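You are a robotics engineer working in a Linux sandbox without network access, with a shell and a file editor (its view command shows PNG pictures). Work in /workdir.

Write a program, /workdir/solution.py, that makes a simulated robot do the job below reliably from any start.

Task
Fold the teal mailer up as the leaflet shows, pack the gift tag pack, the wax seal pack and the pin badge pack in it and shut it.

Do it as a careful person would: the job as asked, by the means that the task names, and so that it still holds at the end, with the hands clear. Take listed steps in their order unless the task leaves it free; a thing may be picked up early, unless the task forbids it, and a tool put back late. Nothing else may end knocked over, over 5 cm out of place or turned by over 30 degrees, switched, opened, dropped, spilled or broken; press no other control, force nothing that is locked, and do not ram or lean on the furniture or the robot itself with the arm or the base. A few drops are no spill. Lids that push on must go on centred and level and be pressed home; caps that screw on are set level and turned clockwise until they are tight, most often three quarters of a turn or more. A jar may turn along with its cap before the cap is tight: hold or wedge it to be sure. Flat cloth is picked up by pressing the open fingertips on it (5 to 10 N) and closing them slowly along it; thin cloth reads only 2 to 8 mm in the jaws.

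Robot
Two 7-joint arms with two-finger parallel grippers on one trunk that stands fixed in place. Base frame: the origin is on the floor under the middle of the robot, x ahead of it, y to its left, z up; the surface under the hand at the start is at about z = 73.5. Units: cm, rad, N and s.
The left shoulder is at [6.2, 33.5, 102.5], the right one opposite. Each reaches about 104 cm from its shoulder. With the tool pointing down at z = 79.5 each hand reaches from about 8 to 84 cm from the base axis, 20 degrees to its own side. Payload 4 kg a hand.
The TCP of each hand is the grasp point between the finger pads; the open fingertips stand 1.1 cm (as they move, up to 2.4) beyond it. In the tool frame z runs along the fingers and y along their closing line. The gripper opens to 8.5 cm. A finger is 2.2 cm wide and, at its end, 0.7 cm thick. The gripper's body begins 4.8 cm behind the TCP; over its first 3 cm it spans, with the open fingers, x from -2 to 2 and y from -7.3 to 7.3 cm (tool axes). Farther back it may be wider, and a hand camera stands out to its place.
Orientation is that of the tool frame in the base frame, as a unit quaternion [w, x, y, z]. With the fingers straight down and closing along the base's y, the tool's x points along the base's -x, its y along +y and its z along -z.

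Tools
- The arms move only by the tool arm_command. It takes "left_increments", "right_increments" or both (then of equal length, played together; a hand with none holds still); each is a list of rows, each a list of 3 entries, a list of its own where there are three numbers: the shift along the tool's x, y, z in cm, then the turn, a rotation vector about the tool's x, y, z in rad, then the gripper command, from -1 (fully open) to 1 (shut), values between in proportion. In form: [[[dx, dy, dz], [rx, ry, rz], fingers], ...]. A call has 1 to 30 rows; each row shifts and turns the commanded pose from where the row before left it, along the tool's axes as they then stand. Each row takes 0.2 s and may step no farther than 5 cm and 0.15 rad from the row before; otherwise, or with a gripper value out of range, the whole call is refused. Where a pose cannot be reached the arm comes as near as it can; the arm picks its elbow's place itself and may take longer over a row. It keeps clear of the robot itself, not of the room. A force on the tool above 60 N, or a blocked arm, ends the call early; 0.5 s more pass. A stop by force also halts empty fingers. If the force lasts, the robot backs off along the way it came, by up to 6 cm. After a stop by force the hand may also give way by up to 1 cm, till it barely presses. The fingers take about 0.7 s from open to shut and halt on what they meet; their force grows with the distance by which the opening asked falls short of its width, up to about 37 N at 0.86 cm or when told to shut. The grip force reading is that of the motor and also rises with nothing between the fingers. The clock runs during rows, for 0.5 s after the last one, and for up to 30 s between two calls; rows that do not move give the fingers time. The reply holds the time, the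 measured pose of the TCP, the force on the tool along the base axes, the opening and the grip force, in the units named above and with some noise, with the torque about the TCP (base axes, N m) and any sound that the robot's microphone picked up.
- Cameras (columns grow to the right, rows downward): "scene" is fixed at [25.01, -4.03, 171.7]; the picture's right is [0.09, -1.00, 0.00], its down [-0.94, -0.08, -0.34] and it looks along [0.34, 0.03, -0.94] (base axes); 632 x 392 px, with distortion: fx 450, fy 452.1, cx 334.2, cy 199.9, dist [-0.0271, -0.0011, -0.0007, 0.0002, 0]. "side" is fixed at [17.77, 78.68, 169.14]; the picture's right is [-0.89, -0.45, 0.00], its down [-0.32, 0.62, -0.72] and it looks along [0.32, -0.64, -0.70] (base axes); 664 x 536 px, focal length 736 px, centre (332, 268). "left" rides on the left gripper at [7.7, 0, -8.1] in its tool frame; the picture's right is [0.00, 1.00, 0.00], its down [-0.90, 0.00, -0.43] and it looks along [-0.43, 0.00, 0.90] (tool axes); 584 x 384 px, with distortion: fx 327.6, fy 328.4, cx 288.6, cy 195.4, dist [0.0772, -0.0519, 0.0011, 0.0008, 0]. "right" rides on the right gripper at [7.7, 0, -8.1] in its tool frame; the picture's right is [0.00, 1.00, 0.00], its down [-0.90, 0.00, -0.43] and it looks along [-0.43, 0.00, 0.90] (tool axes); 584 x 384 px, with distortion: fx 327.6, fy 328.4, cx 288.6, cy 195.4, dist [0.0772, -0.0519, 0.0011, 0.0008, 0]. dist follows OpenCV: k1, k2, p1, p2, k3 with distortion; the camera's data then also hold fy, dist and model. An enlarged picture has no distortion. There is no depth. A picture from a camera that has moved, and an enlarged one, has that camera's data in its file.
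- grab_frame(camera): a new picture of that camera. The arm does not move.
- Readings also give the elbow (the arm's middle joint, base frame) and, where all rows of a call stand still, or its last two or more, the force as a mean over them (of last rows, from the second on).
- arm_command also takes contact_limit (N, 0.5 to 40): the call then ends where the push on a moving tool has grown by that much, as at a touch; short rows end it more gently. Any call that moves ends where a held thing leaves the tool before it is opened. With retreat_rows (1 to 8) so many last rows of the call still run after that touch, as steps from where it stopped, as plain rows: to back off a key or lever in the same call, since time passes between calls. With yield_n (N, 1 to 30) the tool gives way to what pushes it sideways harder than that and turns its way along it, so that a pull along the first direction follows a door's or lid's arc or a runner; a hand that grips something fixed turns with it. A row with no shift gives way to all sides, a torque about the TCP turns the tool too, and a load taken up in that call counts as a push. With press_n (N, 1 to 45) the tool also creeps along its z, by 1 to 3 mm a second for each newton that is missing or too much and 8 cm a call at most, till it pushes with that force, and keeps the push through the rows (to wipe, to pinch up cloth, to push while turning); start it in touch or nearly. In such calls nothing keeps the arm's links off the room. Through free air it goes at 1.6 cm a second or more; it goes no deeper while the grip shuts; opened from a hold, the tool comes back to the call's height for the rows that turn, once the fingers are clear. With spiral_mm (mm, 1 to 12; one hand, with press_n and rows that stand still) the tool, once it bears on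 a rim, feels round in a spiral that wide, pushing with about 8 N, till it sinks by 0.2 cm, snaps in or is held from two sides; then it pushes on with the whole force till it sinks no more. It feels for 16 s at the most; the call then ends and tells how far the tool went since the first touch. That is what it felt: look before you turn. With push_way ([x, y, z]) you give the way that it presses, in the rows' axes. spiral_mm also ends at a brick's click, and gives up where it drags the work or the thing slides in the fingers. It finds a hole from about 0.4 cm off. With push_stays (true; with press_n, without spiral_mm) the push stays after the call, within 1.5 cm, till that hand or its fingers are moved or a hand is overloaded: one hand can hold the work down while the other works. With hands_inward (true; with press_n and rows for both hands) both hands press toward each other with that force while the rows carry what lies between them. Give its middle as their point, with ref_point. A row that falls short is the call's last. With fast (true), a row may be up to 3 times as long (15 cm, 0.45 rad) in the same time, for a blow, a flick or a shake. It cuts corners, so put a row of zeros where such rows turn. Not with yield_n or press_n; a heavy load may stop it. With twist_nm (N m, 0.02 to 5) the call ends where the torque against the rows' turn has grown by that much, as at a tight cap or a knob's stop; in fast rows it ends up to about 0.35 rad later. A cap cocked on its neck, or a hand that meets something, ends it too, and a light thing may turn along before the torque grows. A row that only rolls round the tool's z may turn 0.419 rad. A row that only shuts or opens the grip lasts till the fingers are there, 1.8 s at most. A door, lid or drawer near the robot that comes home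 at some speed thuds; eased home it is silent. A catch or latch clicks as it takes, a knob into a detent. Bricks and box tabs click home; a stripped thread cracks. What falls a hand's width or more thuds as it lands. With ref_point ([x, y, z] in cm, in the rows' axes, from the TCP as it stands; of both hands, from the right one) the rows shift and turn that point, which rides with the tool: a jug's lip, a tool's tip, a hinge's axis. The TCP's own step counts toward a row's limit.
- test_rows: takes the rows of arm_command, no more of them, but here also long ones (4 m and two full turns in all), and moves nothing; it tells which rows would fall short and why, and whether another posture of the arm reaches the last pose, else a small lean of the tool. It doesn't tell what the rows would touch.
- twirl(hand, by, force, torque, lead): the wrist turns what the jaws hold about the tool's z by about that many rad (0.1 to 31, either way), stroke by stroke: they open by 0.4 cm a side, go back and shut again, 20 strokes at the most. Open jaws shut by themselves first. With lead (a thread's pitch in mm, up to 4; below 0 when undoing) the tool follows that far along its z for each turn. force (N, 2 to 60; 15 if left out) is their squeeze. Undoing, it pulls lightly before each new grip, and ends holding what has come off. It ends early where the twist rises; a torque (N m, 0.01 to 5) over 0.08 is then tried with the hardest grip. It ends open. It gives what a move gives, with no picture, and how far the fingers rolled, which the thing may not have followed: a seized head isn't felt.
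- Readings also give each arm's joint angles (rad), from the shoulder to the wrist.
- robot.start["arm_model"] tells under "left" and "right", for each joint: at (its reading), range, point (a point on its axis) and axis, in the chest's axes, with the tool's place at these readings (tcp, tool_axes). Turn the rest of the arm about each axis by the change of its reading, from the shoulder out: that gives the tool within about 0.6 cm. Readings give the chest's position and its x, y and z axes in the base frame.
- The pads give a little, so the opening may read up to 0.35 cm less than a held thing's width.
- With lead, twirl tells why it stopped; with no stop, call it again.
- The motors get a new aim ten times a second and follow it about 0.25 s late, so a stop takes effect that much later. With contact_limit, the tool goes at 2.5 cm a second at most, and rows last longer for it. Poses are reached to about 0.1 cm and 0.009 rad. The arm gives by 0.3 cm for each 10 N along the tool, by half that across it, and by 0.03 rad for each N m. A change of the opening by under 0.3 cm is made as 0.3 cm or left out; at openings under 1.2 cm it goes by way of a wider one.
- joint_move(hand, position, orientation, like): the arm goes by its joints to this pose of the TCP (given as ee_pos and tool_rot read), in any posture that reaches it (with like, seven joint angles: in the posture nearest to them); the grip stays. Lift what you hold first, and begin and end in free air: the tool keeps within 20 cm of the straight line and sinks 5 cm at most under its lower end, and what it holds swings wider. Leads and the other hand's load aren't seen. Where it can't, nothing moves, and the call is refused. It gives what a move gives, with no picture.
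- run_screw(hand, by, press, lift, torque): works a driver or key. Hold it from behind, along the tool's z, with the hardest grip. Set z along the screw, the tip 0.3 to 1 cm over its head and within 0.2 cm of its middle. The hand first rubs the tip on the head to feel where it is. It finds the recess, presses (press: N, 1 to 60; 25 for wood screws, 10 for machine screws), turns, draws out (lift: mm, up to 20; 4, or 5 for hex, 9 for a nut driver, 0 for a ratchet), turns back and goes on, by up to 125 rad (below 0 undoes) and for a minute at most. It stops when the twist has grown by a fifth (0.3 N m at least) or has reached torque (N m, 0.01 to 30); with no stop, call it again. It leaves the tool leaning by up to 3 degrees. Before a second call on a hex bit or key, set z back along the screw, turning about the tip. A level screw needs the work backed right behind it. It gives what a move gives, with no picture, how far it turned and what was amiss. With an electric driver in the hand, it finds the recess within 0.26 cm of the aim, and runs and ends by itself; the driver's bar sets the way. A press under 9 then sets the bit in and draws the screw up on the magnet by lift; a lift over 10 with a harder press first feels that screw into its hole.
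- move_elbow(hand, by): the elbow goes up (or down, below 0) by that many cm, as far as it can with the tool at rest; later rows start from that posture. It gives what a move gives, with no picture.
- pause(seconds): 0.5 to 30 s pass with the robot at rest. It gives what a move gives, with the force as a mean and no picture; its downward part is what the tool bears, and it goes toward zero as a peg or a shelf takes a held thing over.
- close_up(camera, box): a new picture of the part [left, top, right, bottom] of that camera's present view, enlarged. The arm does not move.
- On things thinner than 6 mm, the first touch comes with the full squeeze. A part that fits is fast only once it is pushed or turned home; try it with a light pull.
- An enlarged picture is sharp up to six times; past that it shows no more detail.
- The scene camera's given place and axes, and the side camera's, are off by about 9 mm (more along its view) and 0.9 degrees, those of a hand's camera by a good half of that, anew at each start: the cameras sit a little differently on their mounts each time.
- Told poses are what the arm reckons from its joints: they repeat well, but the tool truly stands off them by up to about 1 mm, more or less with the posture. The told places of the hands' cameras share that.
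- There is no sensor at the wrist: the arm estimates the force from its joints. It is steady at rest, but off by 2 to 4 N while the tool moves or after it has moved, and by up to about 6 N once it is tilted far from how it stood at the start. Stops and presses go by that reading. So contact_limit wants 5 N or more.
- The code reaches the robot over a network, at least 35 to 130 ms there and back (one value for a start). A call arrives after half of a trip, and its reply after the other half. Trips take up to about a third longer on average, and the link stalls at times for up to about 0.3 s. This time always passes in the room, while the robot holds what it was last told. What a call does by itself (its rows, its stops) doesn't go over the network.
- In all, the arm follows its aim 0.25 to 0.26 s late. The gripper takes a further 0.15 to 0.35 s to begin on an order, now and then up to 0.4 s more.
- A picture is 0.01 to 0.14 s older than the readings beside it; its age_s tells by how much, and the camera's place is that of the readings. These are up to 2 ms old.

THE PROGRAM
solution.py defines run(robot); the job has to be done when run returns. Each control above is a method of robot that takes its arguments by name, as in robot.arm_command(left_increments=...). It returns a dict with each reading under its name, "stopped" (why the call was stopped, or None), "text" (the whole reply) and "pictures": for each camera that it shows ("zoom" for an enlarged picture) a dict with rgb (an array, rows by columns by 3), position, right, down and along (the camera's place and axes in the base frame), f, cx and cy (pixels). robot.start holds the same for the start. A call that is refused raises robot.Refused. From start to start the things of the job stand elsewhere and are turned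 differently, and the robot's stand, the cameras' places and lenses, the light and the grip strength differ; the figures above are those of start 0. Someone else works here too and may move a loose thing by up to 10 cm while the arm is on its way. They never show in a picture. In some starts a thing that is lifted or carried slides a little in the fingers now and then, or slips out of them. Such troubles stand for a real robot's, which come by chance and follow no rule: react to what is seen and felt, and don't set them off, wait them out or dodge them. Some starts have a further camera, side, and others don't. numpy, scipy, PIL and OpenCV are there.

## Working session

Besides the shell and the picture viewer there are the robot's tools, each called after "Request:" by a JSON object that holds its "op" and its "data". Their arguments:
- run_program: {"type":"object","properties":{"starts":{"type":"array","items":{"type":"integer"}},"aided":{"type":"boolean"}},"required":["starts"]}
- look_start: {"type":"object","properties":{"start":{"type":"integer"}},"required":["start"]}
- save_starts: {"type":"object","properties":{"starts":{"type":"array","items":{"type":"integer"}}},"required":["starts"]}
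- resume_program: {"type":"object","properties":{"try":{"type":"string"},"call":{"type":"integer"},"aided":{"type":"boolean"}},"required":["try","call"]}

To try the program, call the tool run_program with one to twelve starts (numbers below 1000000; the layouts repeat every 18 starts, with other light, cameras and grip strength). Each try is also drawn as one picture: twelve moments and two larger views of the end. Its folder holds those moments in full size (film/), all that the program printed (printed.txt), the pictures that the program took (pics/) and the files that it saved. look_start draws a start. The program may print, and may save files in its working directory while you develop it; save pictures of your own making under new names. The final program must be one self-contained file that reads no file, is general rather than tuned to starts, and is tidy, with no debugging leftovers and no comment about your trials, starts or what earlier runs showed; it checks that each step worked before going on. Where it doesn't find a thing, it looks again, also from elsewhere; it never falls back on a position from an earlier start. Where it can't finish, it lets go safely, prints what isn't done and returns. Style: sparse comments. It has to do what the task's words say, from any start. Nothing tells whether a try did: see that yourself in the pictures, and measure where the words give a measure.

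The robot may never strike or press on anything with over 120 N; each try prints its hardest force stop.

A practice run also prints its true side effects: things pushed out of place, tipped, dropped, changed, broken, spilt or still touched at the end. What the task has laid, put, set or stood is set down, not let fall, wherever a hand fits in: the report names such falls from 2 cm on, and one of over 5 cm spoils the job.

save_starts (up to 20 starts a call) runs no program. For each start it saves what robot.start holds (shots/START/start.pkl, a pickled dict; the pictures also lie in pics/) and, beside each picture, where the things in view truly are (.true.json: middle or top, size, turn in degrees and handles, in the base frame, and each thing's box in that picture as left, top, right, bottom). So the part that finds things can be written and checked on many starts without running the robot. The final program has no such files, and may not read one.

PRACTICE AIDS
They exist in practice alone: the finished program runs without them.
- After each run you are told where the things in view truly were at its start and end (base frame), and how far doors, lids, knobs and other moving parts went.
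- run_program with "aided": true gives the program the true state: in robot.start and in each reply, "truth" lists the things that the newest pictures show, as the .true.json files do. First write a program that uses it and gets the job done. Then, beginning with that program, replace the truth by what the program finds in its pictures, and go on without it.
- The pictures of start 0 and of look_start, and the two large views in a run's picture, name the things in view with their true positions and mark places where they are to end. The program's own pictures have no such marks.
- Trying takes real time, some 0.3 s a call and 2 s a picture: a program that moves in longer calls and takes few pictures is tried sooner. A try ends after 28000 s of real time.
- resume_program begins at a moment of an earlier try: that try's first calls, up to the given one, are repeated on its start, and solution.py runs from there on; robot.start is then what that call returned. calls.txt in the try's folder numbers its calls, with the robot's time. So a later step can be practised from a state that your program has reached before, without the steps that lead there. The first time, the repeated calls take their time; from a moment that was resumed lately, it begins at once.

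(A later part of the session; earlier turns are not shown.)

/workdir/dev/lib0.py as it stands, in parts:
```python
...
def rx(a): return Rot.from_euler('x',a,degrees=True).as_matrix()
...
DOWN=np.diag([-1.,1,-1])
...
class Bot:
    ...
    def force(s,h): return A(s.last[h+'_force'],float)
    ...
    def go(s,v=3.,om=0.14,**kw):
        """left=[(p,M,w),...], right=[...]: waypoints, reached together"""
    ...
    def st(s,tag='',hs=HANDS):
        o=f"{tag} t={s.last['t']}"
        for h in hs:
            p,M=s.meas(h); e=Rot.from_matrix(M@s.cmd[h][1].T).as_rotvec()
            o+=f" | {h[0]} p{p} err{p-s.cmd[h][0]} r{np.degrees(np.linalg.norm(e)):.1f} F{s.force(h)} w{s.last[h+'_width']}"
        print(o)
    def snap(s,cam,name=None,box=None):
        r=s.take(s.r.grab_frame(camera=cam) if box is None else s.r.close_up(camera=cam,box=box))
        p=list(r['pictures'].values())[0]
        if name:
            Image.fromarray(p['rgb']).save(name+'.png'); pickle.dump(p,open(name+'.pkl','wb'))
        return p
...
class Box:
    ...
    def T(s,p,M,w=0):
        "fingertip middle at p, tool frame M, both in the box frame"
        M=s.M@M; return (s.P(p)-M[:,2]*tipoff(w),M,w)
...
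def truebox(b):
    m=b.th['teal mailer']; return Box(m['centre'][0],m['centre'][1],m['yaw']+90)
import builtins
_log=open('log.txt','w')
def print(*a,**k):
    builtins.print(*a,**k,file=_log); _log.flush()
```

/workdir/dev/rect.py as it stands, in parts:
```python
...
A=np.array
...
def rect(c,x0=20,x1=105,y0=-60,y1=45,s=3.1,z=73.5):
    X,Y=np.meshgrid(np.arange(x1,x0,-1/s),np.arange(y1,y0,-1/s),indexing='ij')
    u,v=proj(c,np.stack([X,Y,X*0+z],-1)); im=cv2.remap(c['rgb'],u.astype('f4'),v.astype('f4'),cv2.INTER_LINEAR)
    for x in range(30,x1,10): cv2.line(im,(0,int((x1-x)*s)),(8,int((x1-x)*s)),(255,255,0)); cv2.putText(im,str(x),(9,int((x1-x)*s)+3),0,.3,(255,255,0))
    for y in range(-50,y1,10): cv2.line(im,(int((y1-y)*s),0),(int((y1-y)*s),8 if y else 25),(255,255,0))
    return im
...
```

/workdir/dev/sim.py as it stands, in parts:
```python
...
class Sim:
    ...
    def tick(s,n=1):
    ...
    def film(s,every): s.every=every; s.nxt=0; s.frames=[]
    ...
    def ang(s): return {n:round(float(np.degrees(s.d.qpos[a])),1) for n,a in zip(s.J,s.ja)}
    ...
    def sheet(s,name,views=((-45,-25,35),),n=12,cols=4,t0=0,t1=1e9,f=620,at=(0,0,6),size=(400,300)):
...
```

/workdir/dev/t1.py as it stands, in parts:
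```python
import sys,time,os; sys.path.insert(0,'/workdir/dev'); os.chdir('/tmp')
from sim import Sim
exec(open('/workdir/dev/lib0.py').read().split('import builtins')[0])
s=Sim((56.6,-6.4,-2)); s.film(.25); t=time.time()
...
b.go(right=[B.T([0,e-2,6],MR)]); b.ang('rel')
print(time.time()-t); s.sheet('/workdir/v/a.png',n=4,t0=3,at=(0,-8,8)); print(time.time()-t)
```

View /workdir/v/m0.png

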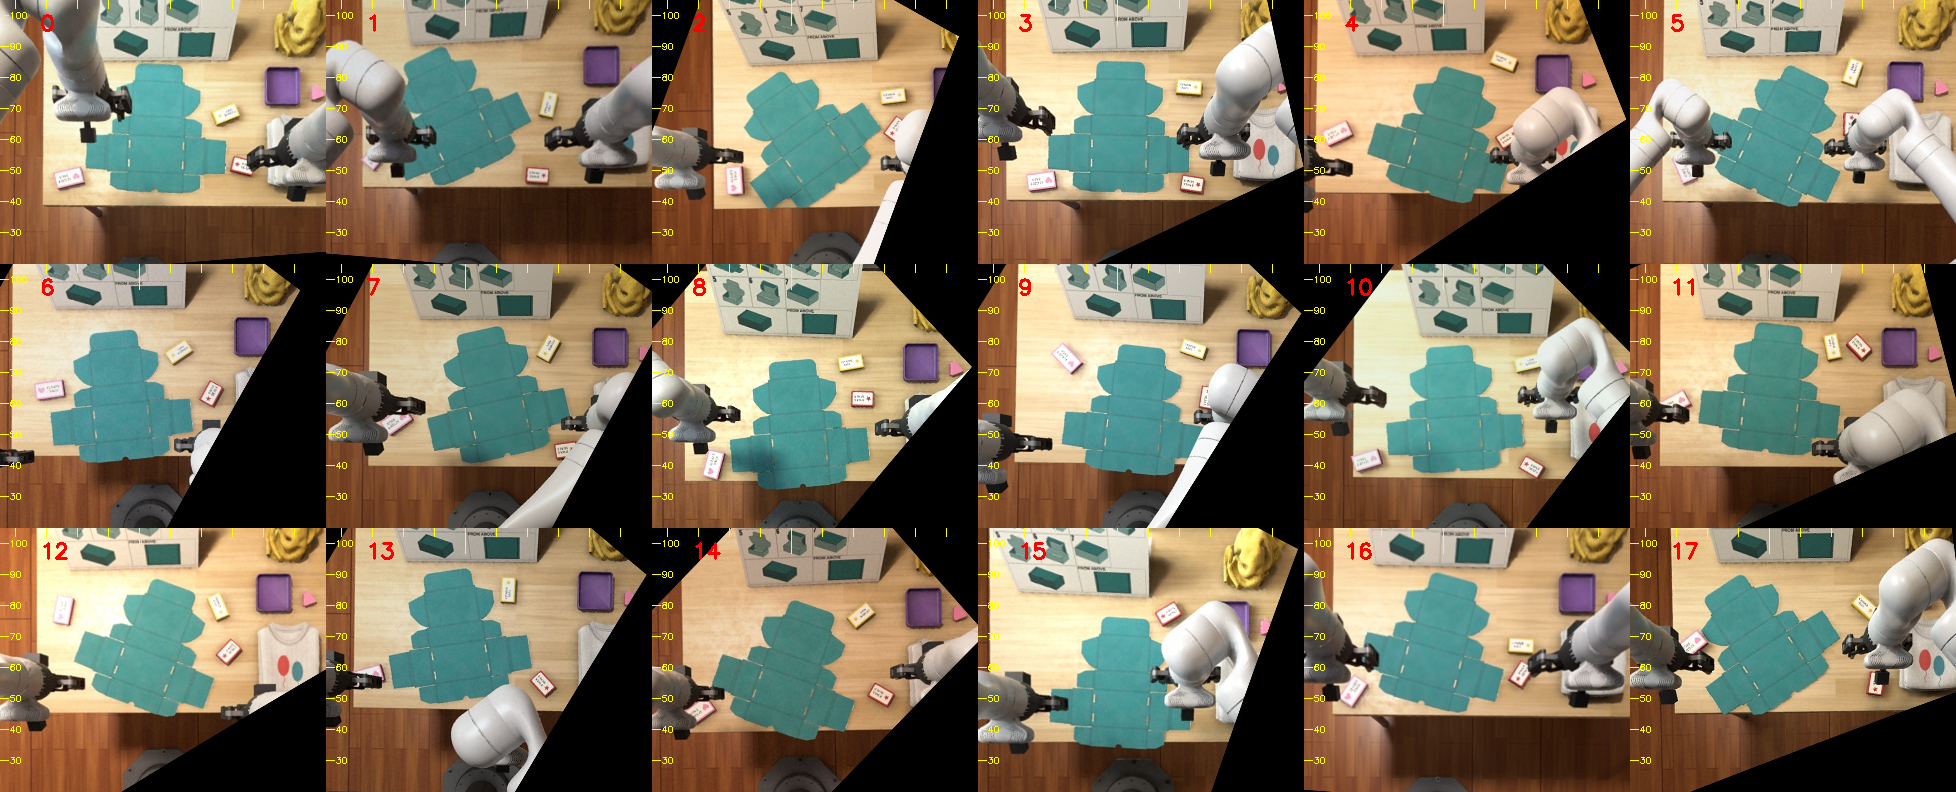

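```bash
cd /workdir
cat > dev/t2.py <<'E'
import sys,time,os; sys.path.insert(0,'/workdir/dev'); os.chdir('/tmp')
from sim import Sim
exec(open('/workdir/dev/lib0.py').read().split('import builtins')[0])
s=Sim((56.6,-6.4,-2)); t=time.time()
s.m.qpos_spring[s.m.joint('right outer wall').qposadr[0]]=np.radians(26); s.peak[s.J.index('right outer wall')]=np.radians(62); s.tick(50)
b=Bot(s); B=truebox(b); ML=rx(-25)@DOWN
def TA(y,z,tilt,w,x=0):
    "inner finger's pad tip edge at (y,z), right side"
    M=rx(tilt)@DOWN; return B.T(A([x,y,z])-M[:,1]*w/2,M,w)
b.go(left=[B.T([0,6,15],ML,0),B.T([0,6,0.4],ML,0)],right=[TA(-26,12,30,0),TA(-23.5,3,30,0)],v=5)
b.go(left=[(None,)]*2,press_n=15,push_stays=True); b.st('press'); s.film(.1)
W=[TA(-9.33-r*np.cos(np.radians(a))-1.2,r*np.sin(np.radians(a)),30,0) for a,r in((20,11.5),(35,11),(50,10.2),(65,9.8),(80,9.6),(95,9.4))]
b.go(right=W,v=3); b.st('up',['right']); b.ang()
for y,z,ti,w in ((-7.8,8.3,25,2),(-6.6,7.0,20,4),(-6.2,5.8,15,4.2),(-6.6,4.6,8,3.6),(-7.4,3.6,0,2.5),(-8.1,3.2,0,1.5),(-8.48,3.2,0,0.9)):
    b.go(right=[TA(y,z,ti,w)],v=1.5); b.st(f'{y,z}',['right']); b.ang(b.last['text'])
b.go(right=[TA(-7.5,3.2,0,3)]*3); b.ang()
s.sheet('/workdir/v/a.png',n=16,cols=4,views=((-60,0,3),),at=(0,-10,7),f=800,size=(330,260)); print(time.time()-t)
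E
python dev/t2.py
```

```text
press t=4.2 | l p[56.84  0.61 76.18] err[0. 0. 0.] r0.0 F[ 0.1  4.5 15.3] w0 | r p[ 55.74 -31.1   78.6 ] err[ 0. -0.  0.] r0.0 F[0. 0. 0.] w0
up t=6.0 | r p[ 56.22 -17.38  84.98] err[ 0.   -0.06  0.02] r0.0 F[-0.2 -0.7  0.6] w0
 | ([56.6, -6.4, 73.6], np.float64(-92.0), 0) {'riw': 37.2, 'row': 54.8, 'rwt': 43.3}
(-7.8, 8.3) t=6.9 | r p[ 56.26 -16.18  83.66] err[-0.   -0.05  0.08] r0.0 F[-0.4 -1.3  2.2] w2.0
 | ([56.6, -6.4, 73.6], np.float64(-92.0), 0) {'riw': 40.1, 'row': 63.6, 'rwt': 52.4}
(-6.6, 7.0) t=7.9 | r p[ 56.28 -15.7   82.06] err[ 0.   -0.05  0.12] r0.2 F[-0.2 -1.9  3.3] w4.01
 | ([56.6, -6.4, 73.6], np.float64(-92.0), 0) {'riw': 52.4, 'row': 50.7, 'rwt': 81.5}
(-6.2, 5.8) t=8.7 | r p[ 56.29 -15.25  81.02] err[-0.   -0.05  0.1 ] r0.1 F[-0.1 -1.7  2.9] w4.21
 | ([56.6, -6.4, 73.6], np.float64(-92.0), 0) {'riw': 59.7, 'row': 43.2, 'rwt': 87.7}
(-6.6, 4.6) t=9.5 | r p[ 56.29 -15.13  80.23] err[-0.01 -0.03  0.09] r0.1 F[ 0.1 -1.5  2.5] w3.61
 | ([56.6, -6.4, 73.6], np.float64(-92.0), 0) {'riw': 65.1, 'row': 37.6, 'rwt': 88.3}
(-7.4, 3.6) t=10.3 | r p[ 56.3  -15.07  79.59] err[ 0.   -0.03  0.08] r0.0 F[-0.2 -1.3  2.3] w2.51
 | ([56.6, -6.4, 73.6], np.float64(-92.0), 0) {'riw': 68.9, 'row': 34.8, 'rwt': 88.8}
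(-8.1, 3.2) t=11.0 | r p[ 56.29 -15.26  79.22] err[-0.   -0.02  0.07] r0.1 F[ 0.1 -1.1  2.2] w1.5
 | ([56.6, -6.4, 73.6], np.float64(-92.0), 0) {'riw': 72.1, 'row': 32.9, 'rwt': 89.5}
(-8.48, 3.2) t=11.8 | r p[ 56.29 -15.34  79.21] err[ 0.   -0.02  0.06] r0.1 F[-0.2 -0.9  2. ] w0.9
 | ([56.6, -6.4, 73.6], np.float64(-92.0), 0) {'riw': 72.4, 'row': 33.1, 'rwt': 88.7}
 | ([56.6, -6.4, 73.6], np.float64(-92.0), 0) {'riw': 74.0, 'row': 13.9, 'rwt': 83.3}
2.9584801197052
```

View /workdir/v/a.png

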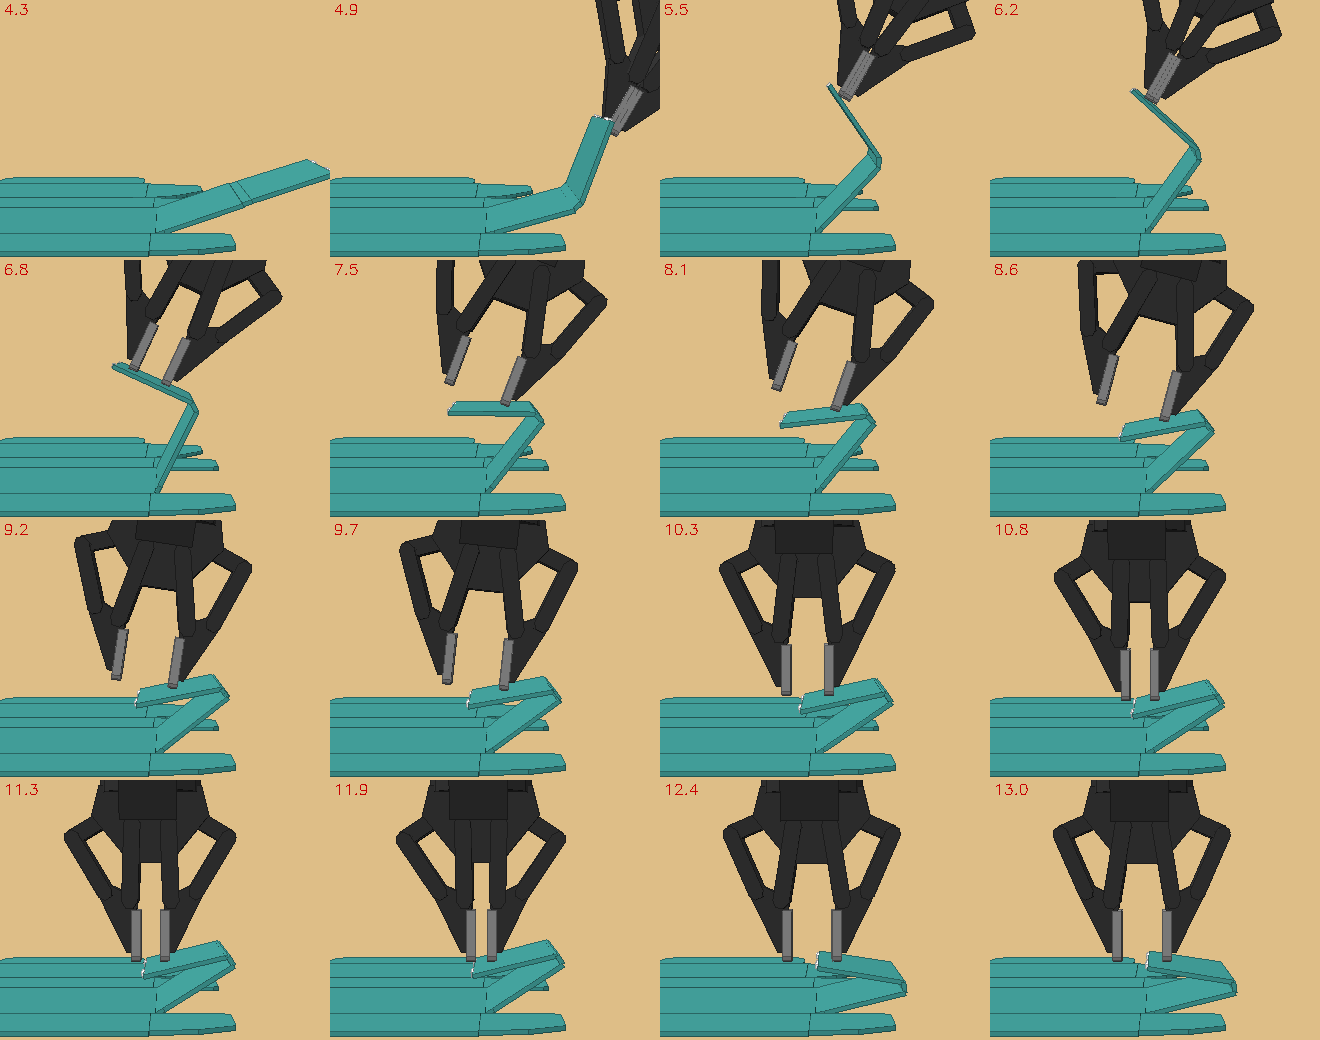

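```bash
cd /workdir; cat > dev/t2.py <<'E'
import sys,time,os; sys.path.insert(0,'/workdir/dev'); os.chdir('/tmp')
from sim import Sim
exec(open('/workdir/dev/lib0.py').read().split('import builtins')[0])
s=Sim((56.6,-6.4,-2)); t=time.time()
s.m.qpos_spring[s.m.joint('right outer wall').qposadr[0]]=np.radians(26); s.peak[s.J.index('right outer wall')]=np.radians(62); s.tick(50)
b=Bot(s); B=truebox(b); ML=rx(-25)@DOWN
def TA(y,z,tilt,w,x=0):
    "inner finger's pad tip edge at (y,z), right side"
    M=rx(tilt)@DOWN; return B.T(A([x,y,z])-M[:,1]*w/2,M,w)
def AB(a,c):
    d=A(a)-c; return TA(-a[0],a[1],np.degrees(np.arctan2(d[1],-d[0])),np.hypot(*d))
b.go(left=[B.T([0,6,15],ML,0),B.T([0,6,0.4],ML,0)],right=[TA(-26,12,30,0),TA(-23.5,3,30,0)],v=5)
b.go(left=[(None,)]*2,press_n=15,push_stays=True); b.st('press'); s.film(.1)
W=[TA(-9.33-r*np.cos(np.radians(a))-1.2,r*np.sin(np.radians(a)),30,0) for a,r in((20,11.5),(35,11),(50,10.4),(65,10.2),(80,10.),(95,9.8),(110,9.8))]
b.go(right=W,v=3); b.st('up',['right']); b.ang()
for a,c in (((7,9.2),(14.6,5.6)),((6,8.3),(12.9,3.8)),((5.2,7),(10.6,3.4)),((5.2,5.6),(9.8,3.2)),((5.8,4.2),(9.55,3)),((6.9,3.2),(9.5,2.9)),((7.9,2.9),(9.5,2.9)),((8.55,2.9),(9.45,2.9))):
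    b.go(right=[AB(a,c)]*2,v=1.5); b.ang(str(a)+b.last['text']+str(b.force('right')))
b.go(right=[TA(-7.5,3.2,0,3)]*3); b.ang()
s.sheet('/workdir/v/a.png',n=12,cols=4,t0=6,views=((-60,0,3),),at=(0,-10,7),f=800,size=(300,230)); print(time.time()-t)
E
python dev/t2.py
```

```text
press t=4.2 | l p[56.84  0.61 76.18] err[0. 0. 0.] r0.0 F[ 0.1  4.5 15.3] w0 | r p[ 55.74 -31.1   78.6 ] err[ 0. -0.  0.] r0.0 F[0. 0. 0.] w0
up t=6.2 | r p[ 56.31 -14.85  84.84] err[ 0.   -0.07  0.03] r0.0 F[ 0.3 -0.7  0.6] w0
 | ([56.6, -6.4, 73.6], np.float64(-92.0), 0) {'riw': 36.0, 'row': 70.0, 'rwt': 43.0}
(7, 9.2)[-0.1 -0.8  1.3] | ([56.6, -6.4, 73.6], np.float64(-92.0), 0) {'riw': 51.3, 'row': 6.2, 'rwt': 51.9}
(6, 8.3)[ 0.  -0.6  1.9] | ([56.6, -6.4, 73.6], np.float64(-92.0), 0) {'riw': 70.5, 'rwt': 65.6}
(5.2, 7)[-0.2 -1.6  2.1] | ([56.6, -6.4, 73.6], np.float64(-92.0), 0) {'riw': 72.6, 'row': 22.6, 'rwt': 88.7}
(5.2, 5.6)[ 0.  -1.3  2. ] | ([56.6, -6.4, 73.6], np.float64(-92.0), 0) {'riw': 73.6, 'row': 25.4, 'rwt': 89.7}
(5.8, 4.2)[-0.1 -1.   1.8] | ([56.6, -6.4, 73.6], np.float64(-92.0), 0) {'riw': 74.7, 'row': 24.2, 'rwt': 89.2}
(6.9, 3.2)[-0.2 -0.8  1.7] | ([56.6, -6.4, 73.6], np.float64(-92.0), 0) {'riw': 75.0, 'row': 22.1, 'rwt': 88.1}
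(7.9, 2.9)[ 0.1 -0.7  1.7] | ([56.6, -6.4, 73.6], np.float64(-92.0), 0) {'riw': 74.8, 'row': 21.4, 'rwt': 87.3}
(8.55, 2.9)[ 0.1 -0.8  1.7] | ([56.6, -6.4, 73.6], np.float64(-92.0), 0) {'riw': 74.8, 'row': 22.1, 'rwt': 87.4}
 | ([56.6, -6.4, 73.6], np.float64(-92.0), 0) {'riw': 74.8, 'row': 5.0, 'rwt': 81.8}
3.620059013366699
```

View /workdir/v/a.png

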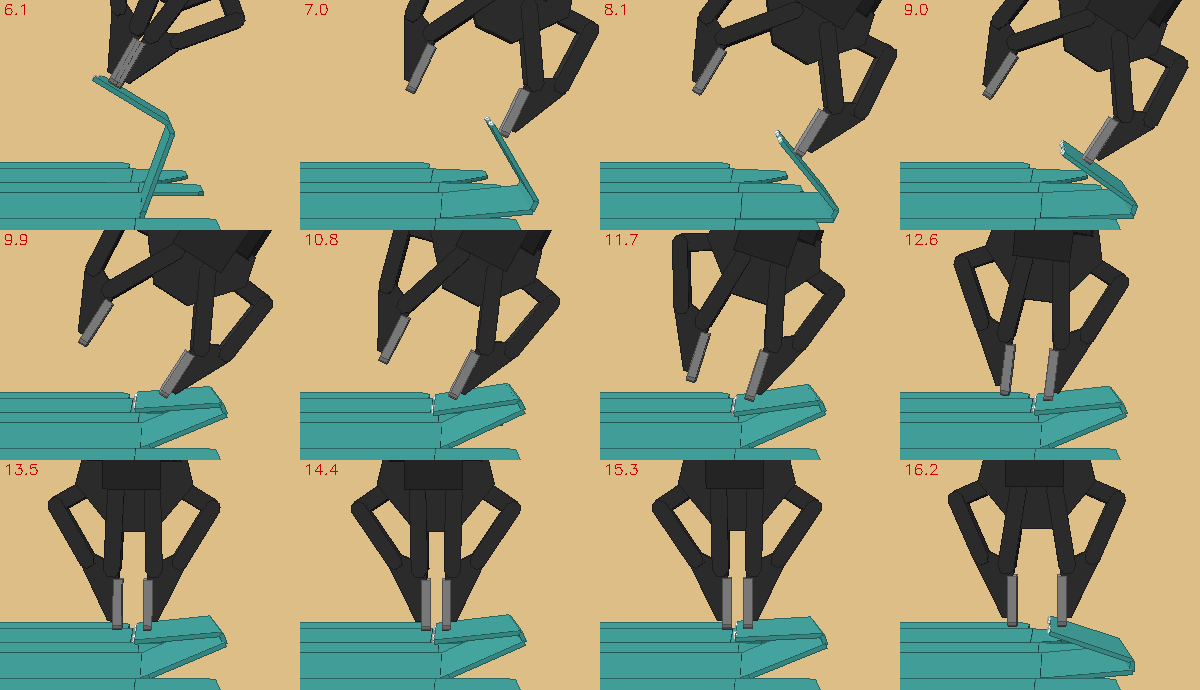

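```bash
cd /workdir; python - <<'E'
s=open('dev/t2.py').read()
a=s.index('W=['); b=s.index('b.go(right=W')
s=s[:a]+"W=[TA(-9.33-r*np.cos(np.radians(a))-1.2,r*np.sin(np.radians(a)),30,w) for a,r,w in((20,11.5,3),(35,11,6),(50,10.4,8.4),(65,10.2,8.4),(80,10.,8.4),(95,9.8,8.4),(110,9.8,8.4))]\n"+s[b:]
s=s.replace("((7,9.2),(14.6,5.6)),","").replace('t0=6','t0=4.6')
open('dev/t2.py','w').write(s)
E
python dev/t2.py
```

```text
press t=4.2 | l p[56.84  0.61 76.18] err[0. 0. 0.] r0.0 F[ 0.1  4.5 15.3] w0 | r p[ 55.74 -31.1   78.6 ] err[ 0. -0.  0.] r0.0 F[0. 0. 0.] w0
up t=6.2 | r p[ 56.2  -17.85  81.63] err[-0.   -0.07  0.03] r0.1 F[ 0.3 -0.9  0.4] w8.4
 | ([56.6, -6.4, 73.6], np.float64(-92.0), 0) {'riw': 23.8, 'row': 85.2, 'rwt': 31.8}
(6, 8.3)[ 0.2 -0.8  1. ] | ([56.6, -6.4, 73.6], np.float64(-92.0), 0) {'riw': 28.7, 'row': 90.1, 'rwt': 38.7}
(5.2, 7)[ 0.3 -0.6  1.4] | ([56.6, -6.4, 73.6], np.float64(-92.0), 0) {'riw': 37.0, 'row': 93.6, 'rwt': 48.7}
(5.2, 5.6)[ 0.2 -0.4  1.9] | ([56.6, -6.4, 73.6], np.float64(-92.0), 0) {'riw': 46.2, 'row': 94.3, 'rwt': 61.3}
(5.8, 4.2)[ 0.2 -0.4  2.4] | ([56.6, -6.4, 73.6], np.float64(-92.0), 0) {'riw': 57.4, 'row': 88.4, 'rwt': 74.3}
(6.9, 3.2)[-0.2 -1.4  4.1] | ([56.6, -6.4, 73.6], np.float64(-92.0), 0) {'riw': 72.1, 'row': 88.8, 'rwt': 81.4}
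(7.9, 2.9)[ 0.2 -0.1  2.5] | ([56.6, -6.4, 73.6], np.float64(-92.0), 0) {'riw': 85.3, 'row': 89.7, 'rwt': 84.7}
(8.55, 2.9)click[ 0.4 -0.1  1.2] | ([56.6, -6.4, 73.6], np.float64(-92.0), 0) {'riw': 92.7, 'row': 89.8, 'rwt': 87.5}
 | ([56.6, -6.4, 73.6], np.float64(-92.0), 0) {'riw': 86.6, 'row': 80.4, 'rwt': 92.5}
3.4655094146728516
```

View /workdir/v/a.png

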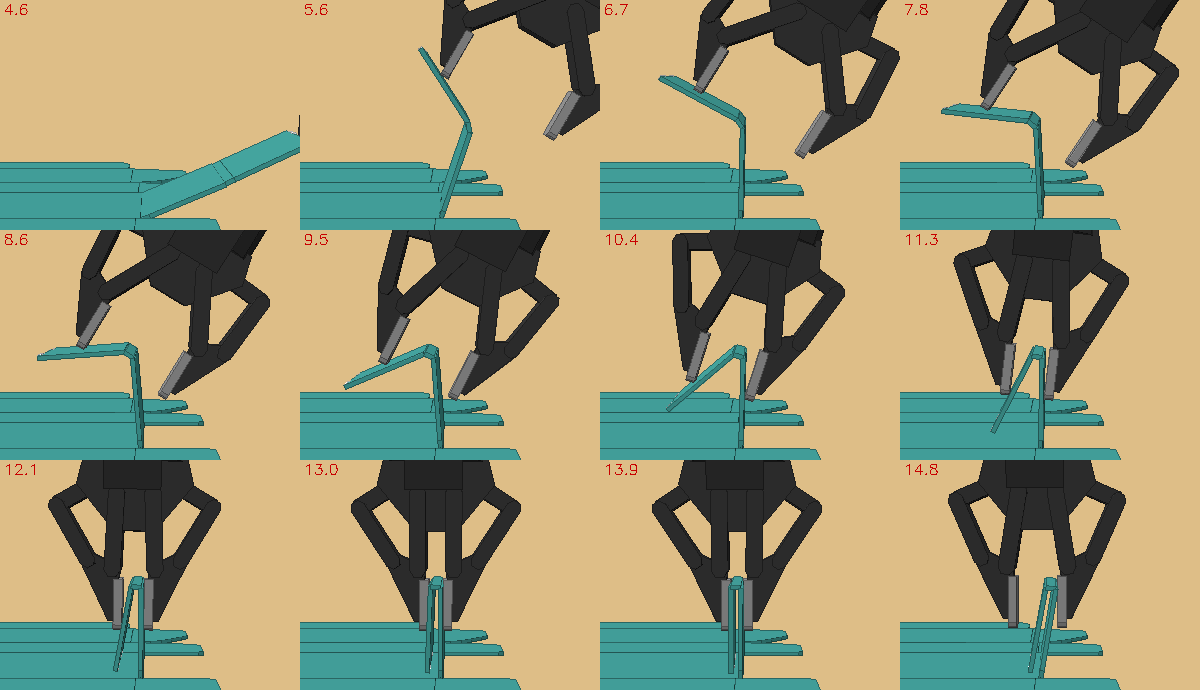

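```bash
cd /workdir; cat > dev/e.py <<'E'
def side(B,wall,s,th,h,y,tau,w,off=0):
    k=-1 if wall=='front' else 1; t=np.radians(th); u=np.radians(tau)
    e=A([k*np.cos(t),0,np.sin(t)]); n=A([-k*np.sin(t),0,np.cos(t)]); Y=A([0,s,0.])
    z=-Y*np.cos(u)-e*np.sin(u); x=e*np.cos(u)-Y*np.sin(u); M=np.c_[x,np.cross(z,x),z]
    return B.T(A([k*5.9,0,.15])+e*h+Y*y+n*off,M,w)
def jq(b,h): return f"{h} q{A(b.last[h+'_joint angles'])} el{b.last[h+'_elbow']}"
def expA(b,B):
    P=lambda th,w=0,d=0:side(B,'front',-1,th,4.4+d*.5,7+d*.866,30,w)
    p,M,_=P(0,4,8)
    b.go(left=[B.T([-2,6,18],rx(-15)@DOWN,0)],right=[(p+[0,0,18],M,4)],v=4.5); b.st('air'); print(jq(b,'right'))
    b.go(right=[P(0,4,8),P(0,4)],v=4); b.st('at',['right']); print(jq(b,'right'))
    b.go(right=[P(0,0)]*4); b.st('pinch',['right']); b.ang()
    b.go(right=[P(t) for t in range(8,65,8)]); b.st('64',['right']); b.ang(); print(jq(b,'right'))
    b.go(right=[P(t) for t in range(72,129,8)]); b.st('128',['right']); b.ang(); print(jq(b,'right'))
    ML=rx(-15)@DOWN
    def F(th): f=np.radians(180-th); return B.T([-5.9+5.3*np.cos(f)-1.0,2,.15+5.3*np.sin(f)+.25],ML,0)
    p,M,_=F(128); b.go(left=[(p+[0,0,3],M,0),F(130)],v=4); b.st('touch'); b.ang()
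    b.go(right=[P(128,1.6)]*3+[P(128,1.6,8)],v=4); b.ang('left alone')
    for th in (140,147,153,158,163,168,173,178):
        st=b.go(left=[F(th)]*3,v=1); b.st(str(th),['left']); b.ang()
        if st or b.force('left')[2]>42: break
    b.snap('side','A_side')
    b.go(left=[F(150),F(125),B.T([-9,2,7],ML),B.T([-10,2,12],ML)]); b.snap('scene'); b.ang('rel')
def expB(b,B):
    ML=rx(-25)@DOWN; MR=DOWN
    def TA(y,z,tilt,w,x=0):
        M=rx(tilt)@DOWN; return B.T(A([x,y,z])-M[:,1]*w/2,M,w)
    def AB(a,c):
        d=A(a)-c; return TA(-a[0],a[1],np.degrees(np.arctan2(d[1],-d[0])),np.hypot(*d))
    b.go(left=[B.T([0,6,15],ML,0),B.T([0,6,0.4],ML,0)],right=[B.T([1,-24.5,15],MR),B.T([1,-24.0,0.3],MR)],v=5)
    b.go(left=[(None,)]*2,press_n=18,push_stays=True); b.st('press')
    e=-22.27-0.65; pre,slope,h=.4,.25,3
    b.go(right=[B.T([1,e-0.4,-0.05],MR),B.T([1,e+pre,-0.05],MR)],v=1)
    b.go(right=[B.T([1,e+pre+slope*h,h],MR),B.T([1,e+pre+2.0,5],MR)],v=3); b.ang('up')
    b.go(right=[TA(-18,5.5,8,0),TA(-16.6,5.5,16,1),TA(-15.3,6,24,4),TA(-14,7.2,30,7)],v=3); b.ang('in')
    W=[TA(-9.33-r*np.cos(np.radians(a))-1.2,r*np.sin(np.radians(a)),30,w) for a,r,w in((72,9,8.4),(84,9.6,8.4),(97,9.8,8.4),(110,9.8,8.4))]
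    b.go(right=W,v=3); b.st('up',['right']); b.ang()
    b.go(right=[AB(*x) for x in (((6,8.3),(12.9,3.8)),((5.2,7),(10.6,3.4)),((5.2,5.6),(9.8,3.2)),((5.8,4.2),(9.55,3)))],v=1.5); b.ang()
    for a,c in (((6.9,3.2),(9.5,2.9)),((7.6,2.9),(9.5,2.9)),((8.0,2.9),(9.5,2.9)),((8.3,2.9),(9.5,2.9)),((8.55,2.9),(9.45,2.9)),((8.85,2.9),(9.15,2.9))):
        b.go(right=[AB(a,c)]*3,v=1.5); b.st(str(a),['right']); b.ang(str([l for l in b.last['text'].split('\n') if 'click' in l or 'sound' in l]))
    b.go(right=[TA(-7.5,3.2,0,3)]*4); b.ang('open'); print({k:v for k,v in b.last.items() if k not in('truth','pictures','text')}); print(b.th['right inner wall'])
    b.go(right=[TA(-7.5,18,0,3)]); b.snap('side','B_side'); b.ang('off')
def run(robot):
    b=Bot(robot); B=truebox(b)
    (expA if B.o[0]<52 else expB)(b,B)
E
cat > dev/t3.py <<'E'
import sys,time,os; sys.path.insert(0,'/workdir/dev'); os.chdir('/tmp')
from sim import Sim
exec(open('/workdir/dev/lib0.py').read().split('import builtins')[0]); exec(open('/workdir/dev/e.py').read())
s=Sim((56.6,-6.4,-2),mu_f=1.2); run(s)
E
python dev/t3.py | cut -c1-150; cat dev/lib0.py dev/e.py > solution.py
```

```text
press t=3.2 | l p[56.84  0.6  76.18] err[0. 0. 0.] r0.0 F[ 0.2  5.7 18.5] w0 | r p[ 56.76 -30.42  76.22] err[-0.  0. -0.] r0.0 F[0. 0. 0.] w0
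up | ([56.6, -6.3, 73.6], np.float64(-92.0), 0) {'riw': 27.7, 'row': 1.1, 'rwt': 20.5}
in | ([56.3, -6.3, 73.6], np.float64(-94.0), 0) {'riw': 66.1, 'row': 9.2, 'rwt': 36.1}
up t=8.1 | r p[ 56.21 -17.84  81.65] err[ 0.01 -0.06  0.05] r0.1 F[ 0.5 -0.8  1.4] w8.4
 | ([56.3, -6.3, 73.6], np.float64(-94.0), 0) {'riw': 71.3, 'rwt': 40.3}
 | ([56.4, -6.3, 73.6], np.float64(-94.0), 0) {'riw': 81.0, 'row': 15.2, 'rwt': 81.4}
(6.9, 3.2) t=11.3 | r p[ 56.3  -14.89  78.97] err[-0.   -0.02  0.04] r0.1 F[-0.1 -1.2  1.2] w2.62
[] | ([56.4, -6.3, 73.6], np.float64(-94.0), 0) {'riw': 81.4, 'row': 12.0, 'rwt': 80.4}
(7.6, 2.9) t=12.4 | r p[ 56.3  -14.96  78.87] err[-0.   -0.02  0.03] r0.1 F[ 0.  -0.9  1.1] w1.9
[] | ([56.4, -6.3, 73.6], np.float64(-94.0), 0) {'riw': 82.0, 'row': 11.9, 'rwt': 79.8}
(8.0, 2.9) t=13.6 | r p[ 56.29 -15.16  78.88] err[-0.   -0.02  0.03] r0.1 F[ 0.1 -0.9  1.1] w1.5
[] | ([56.4, -6.3, 73.6], np.float64(-94.0), 0) {'riw': 82.2, 'row': 10.6, 'rwt': 79.6}
(8.3, 2.9) t=14.8 | r p[ 56.29 -15.31  78.88] err[ 0.   -0.02  0.03] r0.0 F[-0.1 -0.8  1.1] w1.2
[] | ([56.4, -6.3, 73.6], np.float64(-94.0), 0) {'riw': 82.3, 'row': 9.3, 'rwt': 79.4}
(8.55, 2.9) t=16.0 | r p[ 56.29 -15.41  78.88] err[ 0.   -0.02  0.03] r0.0 F[-0.  -0.8  1.1] w0.9
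[] | ([56.4, -6.3, 73.6], np.float64(-94.0), 0) {'riw': 82.3, 'row': 9.0, 'rwt': 79.3}
(8.85, 2.9) t=17.2 | r p[ 56.29 -15.41  78.87] err[ 0.   -0.02  0.03] r0.0 F[ 0.  -0.9  1.1] w0.3
[] | ([56.4, -6.3, 73.6], np.float64(-94.0), 0) {'riw': 82.0, 'row': 12.3, 'rwt': 79.9}
open | ([56.4, -6.3, 73.6], np.float64(-94.0), 0) {'riw': 88.8, 'rwt': 67.8}
{'stopped': None, 't': 18.5, 'left_ee_pos': [56.84, 0.49, 76.17], 'left_tool_rot': [np.float64(-0.003839684668516752), np.float64(0.017033244318244684
{'name': 'teal mailer right inner wall', 'now': 88.8, 'pivot': [55.4, -22.2, 74.3]}
off | ([56.4, -6.3, 73.6], np.float64(-94.0), 0) {'riw': 42.4, 'rwt': 36.6}
```

Request:
{"op": "run_program", "data": {"starts": [9,3], "aided": true}}

```text
start 9: the program ran to its end; ended at 26 s after 18 calls; force stops 0; side effects: none; picture: runs/015_start9/film.png
truly, at the start (base frame, cm): teal mailer middle [49.4, -8.1, 73.6], turned -95.0 degrees; gift tag pack middle [73.8, 13.2, 74.3], turned 45.0 degrees; teal mailer inside top [49.8, -8.1, 73.8], turned -95.0 degrees; wax seal pack middle [62.0, -32.3, 74.3], turned 172.0 degrees; pin badge pack middle [77.8, -27.4, 74.3], turned 72.0 degrees; folded white t-shirt middle [57.1, -50.9, 78.7], turned -90.0 degrees; teal mailer right inner wall middle [47.6, -27.4, 73.6], turned to 0.0 degrees (shut 90.0, open 0.0); teal mailer right wall top middle [47.9, -24.0, 73.6], turned to 0.0 degrees (shut 90.0, open 0.0); folded white t-shirt middle [57.7, -51.5, 76.6], turned -89.0 degrees; folded white t-shirt middle [58.0, -51.1, 74.5], turned -91.0 degrees; teal mailer right outer wall middle [48.2, -20.5, 73.6], turned to -0.0 degrees (shut 90.0, open 0.0); teal mailer right back ear middle [57.2, -20.5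, 73.6], turned to 0.0 degrees (shut 90.0, open 0.0); teal mailer left wall top middle [50.9, 7.8, 73.6], turned to 0.0 degrees (shut 90.0, open 0.0); teal mailer left front ear middle [41.6, 4.3, 73.6], turned to -0.0 degrees (shut 90.0, open 0.0); teal mailer left inner wall middle [51.2, 11.2, 73.6], turned to 0.0 degrees (shut 90.0, open 0.0); teal mailer left outer wall middle [50.5, 4.4, 73.6], turned to -0.0 degrees (shut 90.0, open 0.0)
truly, at the end (base frame, cm): teal mailer middle [49.4, -8.1, 73.6], turned -95.0 degrees; gift tag pack middle [73.8, 13.2, 74.3], turned 45.0 degrees; teal mailer inside top [49.8, -8.1, 73.8], turned -95.0 degrees; wax seal pack middle [62.0, -32.3, 74.3], turned 172.0 degrees; pin badge pack middle [77.8, -27.4, 74.3], turned 72.0 degrees; teal mailer right front ear middle [39.4, -18.8, 73.6], turned to -0.0 degrees (shut 90.0, open 0.0); teal mailer right wall top middle [47.9, -24.0, 73.6], turned to 0.0 degrees (shut 90.0, open 0.0); teal mailer right inner wall middle [47.6, -27.4, 73.6], turned to 0.0 degrees (shut 90.0, open 0.0); teal mailer right outer wall middle [48.2, -20.5, 73.6], turned to -0.0 degrees (shut 90.0, open 0.0); teal mailer front wall middle [40.4, -7.2, 73.6], turned to -0.0 degrees (shut 90.0, open 0.0); teal mailer left front ear middle [41.6, 4.3, 73.6], turned to -0.0 degrees (shut 90.0, open 0.0); teal mailer right back ear middle [57.2, -20.5, 73.6], turned to 0.0 degrees (shut 90.0, open 0.0); teal mailer left outer wall middle [50.5, 4.4, 73.6], turned to -0.0 degrees (shut 90.0, open 0.0); teal mailer left wall top middle [50.9, 7.8, 73.6], turned to 0.0 degrees (shut 90.0, open 0.0); teal mailer back wall middle [58.4, -8.9, 73.6], turned to -0.0 degrees (shut 90.0, open 0.0); teal mailer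 left inner wall middle [51.2, 11.2, 73.6], turned to 0.0 degrees (shut 90.0, open 0.0)
truly, parts that move: teal mailer right inner wall turns from 90 (shut) to 0 (open) degrees: 0 at the start, 0 to 0 on the way, 0 at the end; teal mailer right wall top turns from 90 (shut) to 0 (open) degrees: 0 at the start, 0 to 0 on the way, 0 at the end; teal mailer right outer wall turns from 90 (shut) to 0 (open) degrees: -0 at the start, -0 to -0 on the way, -0 at the end; teal mailer right back ear turns from 90 (shut) to 0 (open) degrees: 0 at the start, 0 to 0 on the way, 0 at the end; teal mailer left wall top turns from 90 (shut) to 0 (open) degrees: 0 at the start, 0 to 0 on the way, 0 at the end; teal mailer left front ear turns from 90 (shut) to 0 (open) degrees: -0 at the start, -0 to -0 on the way, -0 at the end; teal mailer left inner wall turns from 90 (shut) to 0 (open) degrees: 0 at the start, 0 to 0 on the way, 0 at the end; teal mailer left outer wall turns from 90 (shut) to 0 (open) degrees: -0 at the start, -0 to -0 on the way, -0 at the end

start 3: the program ran to its end; ended at 22 s after 16 calls; force stops 0; side effects: order box is still touched; picture: runs/015_start3/film.png
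truly, at the start (base frame, cm): teal mailer middle [54.8, -1.0, 73.6], turned -91.0 degrees; gift tag pack middle [45.9, 23.4, 74.3], turned 98.0 degrees; teal mailer inside top [55.2, -1.0, 73.8], turned -91.0 degrees; wax seal pack middle [45.0, -24.2, 74.3], turned 81.0 degrees; pin badge pack middle [75.5, -23.2, 74.3], turned 86.0 degrees; teal mailer right inner wall middle [54.4, -20.4, 73.6], turned to 0.0 degrees (shut 90.0, open 0.0); teal mailer right wall top middle [54.4, -17.0, 73.6], turned to 0.0 degrees (shut 90.0, open 0.0); teal mailer left inner wall middle [55.2, 18.4, 73.6], turned to 0.0 degrees (shut 90.0, open 0.0); teal mailer left wall top middle [55.1, 15.0, 73.6], turned to 0.0 degrees (shut 90.0, open 0.0); teal mailer right outer wall middle [54.5, -13.5, 73.6], turned to -0.0 degrees (shut 90.0, open 0.0); teal mailer right front ear middle [45.6, -12.4, 73.6], turned to -0.0 degrees (shut 90.0, open 0.0); teal mailer left outer wall middle [55.1, 11.5, 73.6], turned to -0.0 degrees (shut 90.0, open 0.0); teal mailer left front ear middle [46.1, 10.8, 73.6], turned to -0.0 degrees (shut 90.0, open 0.0); teal mailer left back ear middle [64.0, 10.4, 73.6], turned to 0.0 degrees (shut 90.0, open 0.0); teal mailer right back ear middle [63.5, -12.8, 73.6], turned to 0.0 degrees (shut 90.0, open 0.0); folded white t-shirt middle [57.1, -45.9, 78.7], turned -90.0 degrees
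truly, at the end (base frame, cm): teal mailer middle [54.9, -1.2, 73.6], turned -92.0 degrees; gift tag pack middle [45.9, 23.4, 74.3], turned 98.0 degrees; teal mailer inside top [55.3, -1.2, 73.8], turned -92.0 degrees; wax seal pack middle [45.0, -24.2, 74.3], turned 81.0 degrees; pin badge pack middle [75.5, -23.2, 74.3], turned 86.0 degrees; teal mailer left outer wall middle [55.3, 11.3, 73.7], turned to 0.0 degrees (shut 90.0, open 0.0); teal mailer left wall top middle [55.5, 14.8, 73.7], turned to -0.0 degrees (shut 90.0, open 0.0); teal mailer left back ear middle [64.2, 10.1, 73.7], turned to 0.0 degrees (shut 90.0, open 0.0); teal mailer left front ear middle [46.4, 10.7, 73.7], turned to 0.0 degrees (shut 90.0, open 0.0); teal mailer front wall middle [45.9, -0.9, 73.7], turned to 0.0 degrees (shut 90.0, open 0.0); teal mailer back wall middle [64.0, -1.5, 73.6], turned to 0.0 degrees (shut 90.0, open 0.0); teal mailer left inner wall middle [55.6, 18.2, 73.7], turned to -0.0 degrees (shut 90.0, open 0.0); teal mailer left lid wing middle [73.3, 8.7, 73.7], turned to 0.0 degrees (shut 90.0, open 0.0); teal mailer right inner wall middle [54.3, -18.3, 76.8], turned to 68.1 degrees (shut 90.0, open 0.0); teal mailer lid middle [72.8, -1.8, 73.6], turned to -0.0 degrees (shut 90.0, open 0.0); teal mailer right outer wall middle [54.5, -13.7, 73.7], turned to 0.6 degrees (shut 90.0, open 0.0)
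truly, parts that move: teal mailer right inner wall turns from 90 (shut) to 0 (open) degrees: 0 at the start, 0 to 94.5 on the way, 68.1 at the end; teal mailer right wall top turns from 90 (shut) to 0 (open) degrees: 0 at the start, 0 to 20.4 on the way, 5.5 at the end; teal mailer left inner wall turns from 90 (shut) to 0 (open) degrees: 0 at the start, 0 to 0 on the way, -0 at the end; teal mailer left wall top turns from 90 (shut) to 0 (open) degrees: 0 at the start, 0 to 0 on the way, -0 at the end; teal mailer right outer wall turns from 90 (shut) to 0 (open) degrees: -0 at the start, -0 to 12.4 on the way, 0.6 at the end; teal mailer right front ear turns from 90 (shut) to 0 (open) degrees: -0 at the start, -0 to -0 on the way, 0 at the end; teal mailer left outer wall turns from 90 (shut) to 0 (open) degrees: -0 at the start, -0 to -0 on the way, 0 at the end; teal mailer left front ear turns from 90 (shut) to 0 (open) degrees: -0 at the start, -0 to -0 on the way, 0 at the end
```

```bash
cd /workdir; head -14 runs/015_start9/log.txt | cut -c1-220; echo; head -12 runs/015_start3/log.txt | cut -c1-200;  grep -A3 "stopped" runs/015_start3/log.txt | cut -c1-900; head -c 1500 runs/015_start9/calls.txt
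```

```text
air t=2.8 | l p[47.44  0.41 95.49] err[-0.55  1.73  1.65] r2.9 F[1.1 1.  0.8] w1.4 | r p[ 37.15 -25.64  93.28] err[ 4.51 -3.06  1.63] r22.3 F[ 0.8  0.8 -1.3] w4.81
right q[-0.62  0.67  0.27  2.53 -1.28  1.35 -1.39] el[27.09, -48.7, 135.29]
at t=4.8 | r p[ 38.39 -26.02  73.28] err[ 1.16 -9.99 -0.37] r23.2 F[-20.2 -10.6  -3.5] w4.36
right q[-0.65  1.34  0.14  2.31 -1.55  1.27 -0.94] el[38.2, -58.3, 112.1]
pinch t=6.2 | r p[ 38.04 -26.13  73.81] err[ 0.9  -9.97  0.16] r22.7 F[-27.7 -13.7   6.7] w0.95
 | ([49.4, -8.1, 73.6], -95.0, 0) {}
STOP stopped in row 8 (right hand): the held thing left the tool; the comma
64 t=8.5 | r p[ 42.35 -23.92  77.88] err[0. 0. 0.] r0.0 F[ 0.3  0.7 -1.8] w0.0
 | ([49.4, -8.1, 73.6], -95.0, 0) {}
right q[-0.23  0.8   0.16  2.25 -1.41  0.88 -2.65] el[35.41, -40.5, 131.7]
128 t=11.0 | r p[ 42.59 -16.59  79.29] err[-3.58  0.36  1.22] r39.4 F[ 0.2  1.5 -2.4] w0.0
 | ([49.4, -8.1, 73.6], -95.0, 0) {}
right q[ 0.18  1.09  0.66  2.17 -1.52  1.62 -3.06] el[43.1, -27.0, 121.49]
touch t=12.3 | l p[45.62 -2.82 81.83] err[-0.53  2.36  1.53] r2.8 F[-0.4  0.5 -0.3] w0.0 | r p[ 42.58 -16.62  79.29] err[-3.59  0.33  1.22] r39.5 F[ 0.2  1.5 -2.3] w0.0

press t=3.1 | l p[55.02  5.79 75.97] err[0. 0. 0.] r0.0 F[-3.8  6.2 12.7] w0.0 | r p[ 55.26 -25.01  76.26] err[-0.12  0.    0.04] r0.1 F[ 0.2  0.6 -0.1] w0.0
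up | ([55.0, -1.2, 73.6], -91.0, 0) {'riw': 31.6, 'rwt': 20.4}
in | ([54.9, -1.2, 73.6], -92.0, 0) {'riw': 85.9, 'row': 12.4, 'rwt': 16.6}
up t=8.3 | r p[ 54.56 -12.46  81.66] err[-0.04 -0.08  0.06] r0.5 F[ 2.1 -2.   0.8] w8.47
 | ([54.9, -1.2, 73.6], -92.0, 0) {'riw': 94.5, 'row': 3.1, 'rwt': 16.6}
 | ([54.9, -1.2, 73.6], -92.0, 0) {'riw': 68.3, 'row': 0.6, 'rwt': 5.5}
(6.9, 3.2) t=11.5 | r p[54.63 -9.52 79.  ] err[-0.02 -0.05  0.07] r0.3 F[ 0.6 -0.1 -0.8] w2.6
[] | ([54.9, -1.2, 73.6], -92.0, 0) {'riw': 68.1, 'row': 0.6, 'rwt': 5.5}
(7.6, 2.9) t=12.7 | r p[54.63 -9.53 78.8 ] err[-0.02  0.02 -0.04] r0.4 F[ 0.8 -0.4 -1.3] w1.87
[] | ([54.9, -1.2, 73.6], -92.0, 0) {'riw': 68.1, 'row': 0.6, 'rwt': 5.5}
(8.0, 2.9) t=13.9 | r p[54.61 -9.77 78.84] err[-0.04 -0.02 -0.01] r0.4 F[ 0.1  0.7 -0.9] w1.47
[] | ([54.9, -1.2, 73.6], -92.0, 0) {'riw': 68.1, 'row': 0.6, 'rwt': 5.5}
{'stopped': None, 't': 19.9, 'left_ee_pos': [55.07, 5.7, 75.96], 'left_tool_rot': [0.001, 0.009, 0.976, -0.216], 'left_force': [-5.4, 7.2, 16.1], 'left_mean force': [-5.37, 7.25, 16.08], 'left_still pressing with': 18, 'left_torque': [-0.12, -0.4, 0.02], 'left_width': 0.0, 'left_gripper_force': 18.2, 'left_joint angles': [-0.119, 1.023, -0.695, 1.604, 0.307, 0.541, 2.646], 'left_elbow': [41.41, 37.89, 124.79], 'right_ee_pos': [54.63, -9.99, 79.08], 'right_tool_rot': [-0.003, 0.011, 1.0, 0.0], 'right_force': [0.8, 0.8, -1.2], 'right_mean force': [0.49, -0.13, -1.04], 'right_torque': [-0.07, 0.11, 0.06], 'right_width': 3.04, 'right_gripper_force': 0.1, 'right_joint angles': [0.045, 0.962, -0.737, 1.473, 0.716, 0.993, 2.15], 'right_elbow': [40.31, -32.2, 126.9], "right joints allow a turn about the tool's z of": [6.283, -1.047], 'chest position': [-0.03, 0.02, 102.47], 'chest axes': [[1.0, 
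{'name': 'teal mailer right inner wall', 'centre': [54.3, -18.3, 76.8], 'handles': [[54.3, -19.0, 79.0]], 'moves': 'turns', 'axis': [-1.0, 0.03, 0.0], 'pivot': [54.3, -17.5, 73.8], 'now': 68.1, 'shut_open': [90.0, 0.0]}
off | ([54.9, -1.2, 73.6], -92.0, 0) {'riw': 68.1, 'row': 0.6}
1 2.8 s arm_command
2 4.8 s arm_command
3 6.2 s arm_command
4 8.5 s arm_command
5 11.0 s arm_command
6 12.3 s arm_command
7 14.3 s arm_command
8 15.5 s arm_command
9 16.6 s arm_command
10 17.8 s arm_command
11 19.0 s arm_command
12 20.2 s arm_command
13 21.3 s arm_command
14 22.5 s arm_command
15 23.7 s arm_command
16 23.7 s grab_frame
17 25.8 s arm_command
18 25.8 s grab_frame
```

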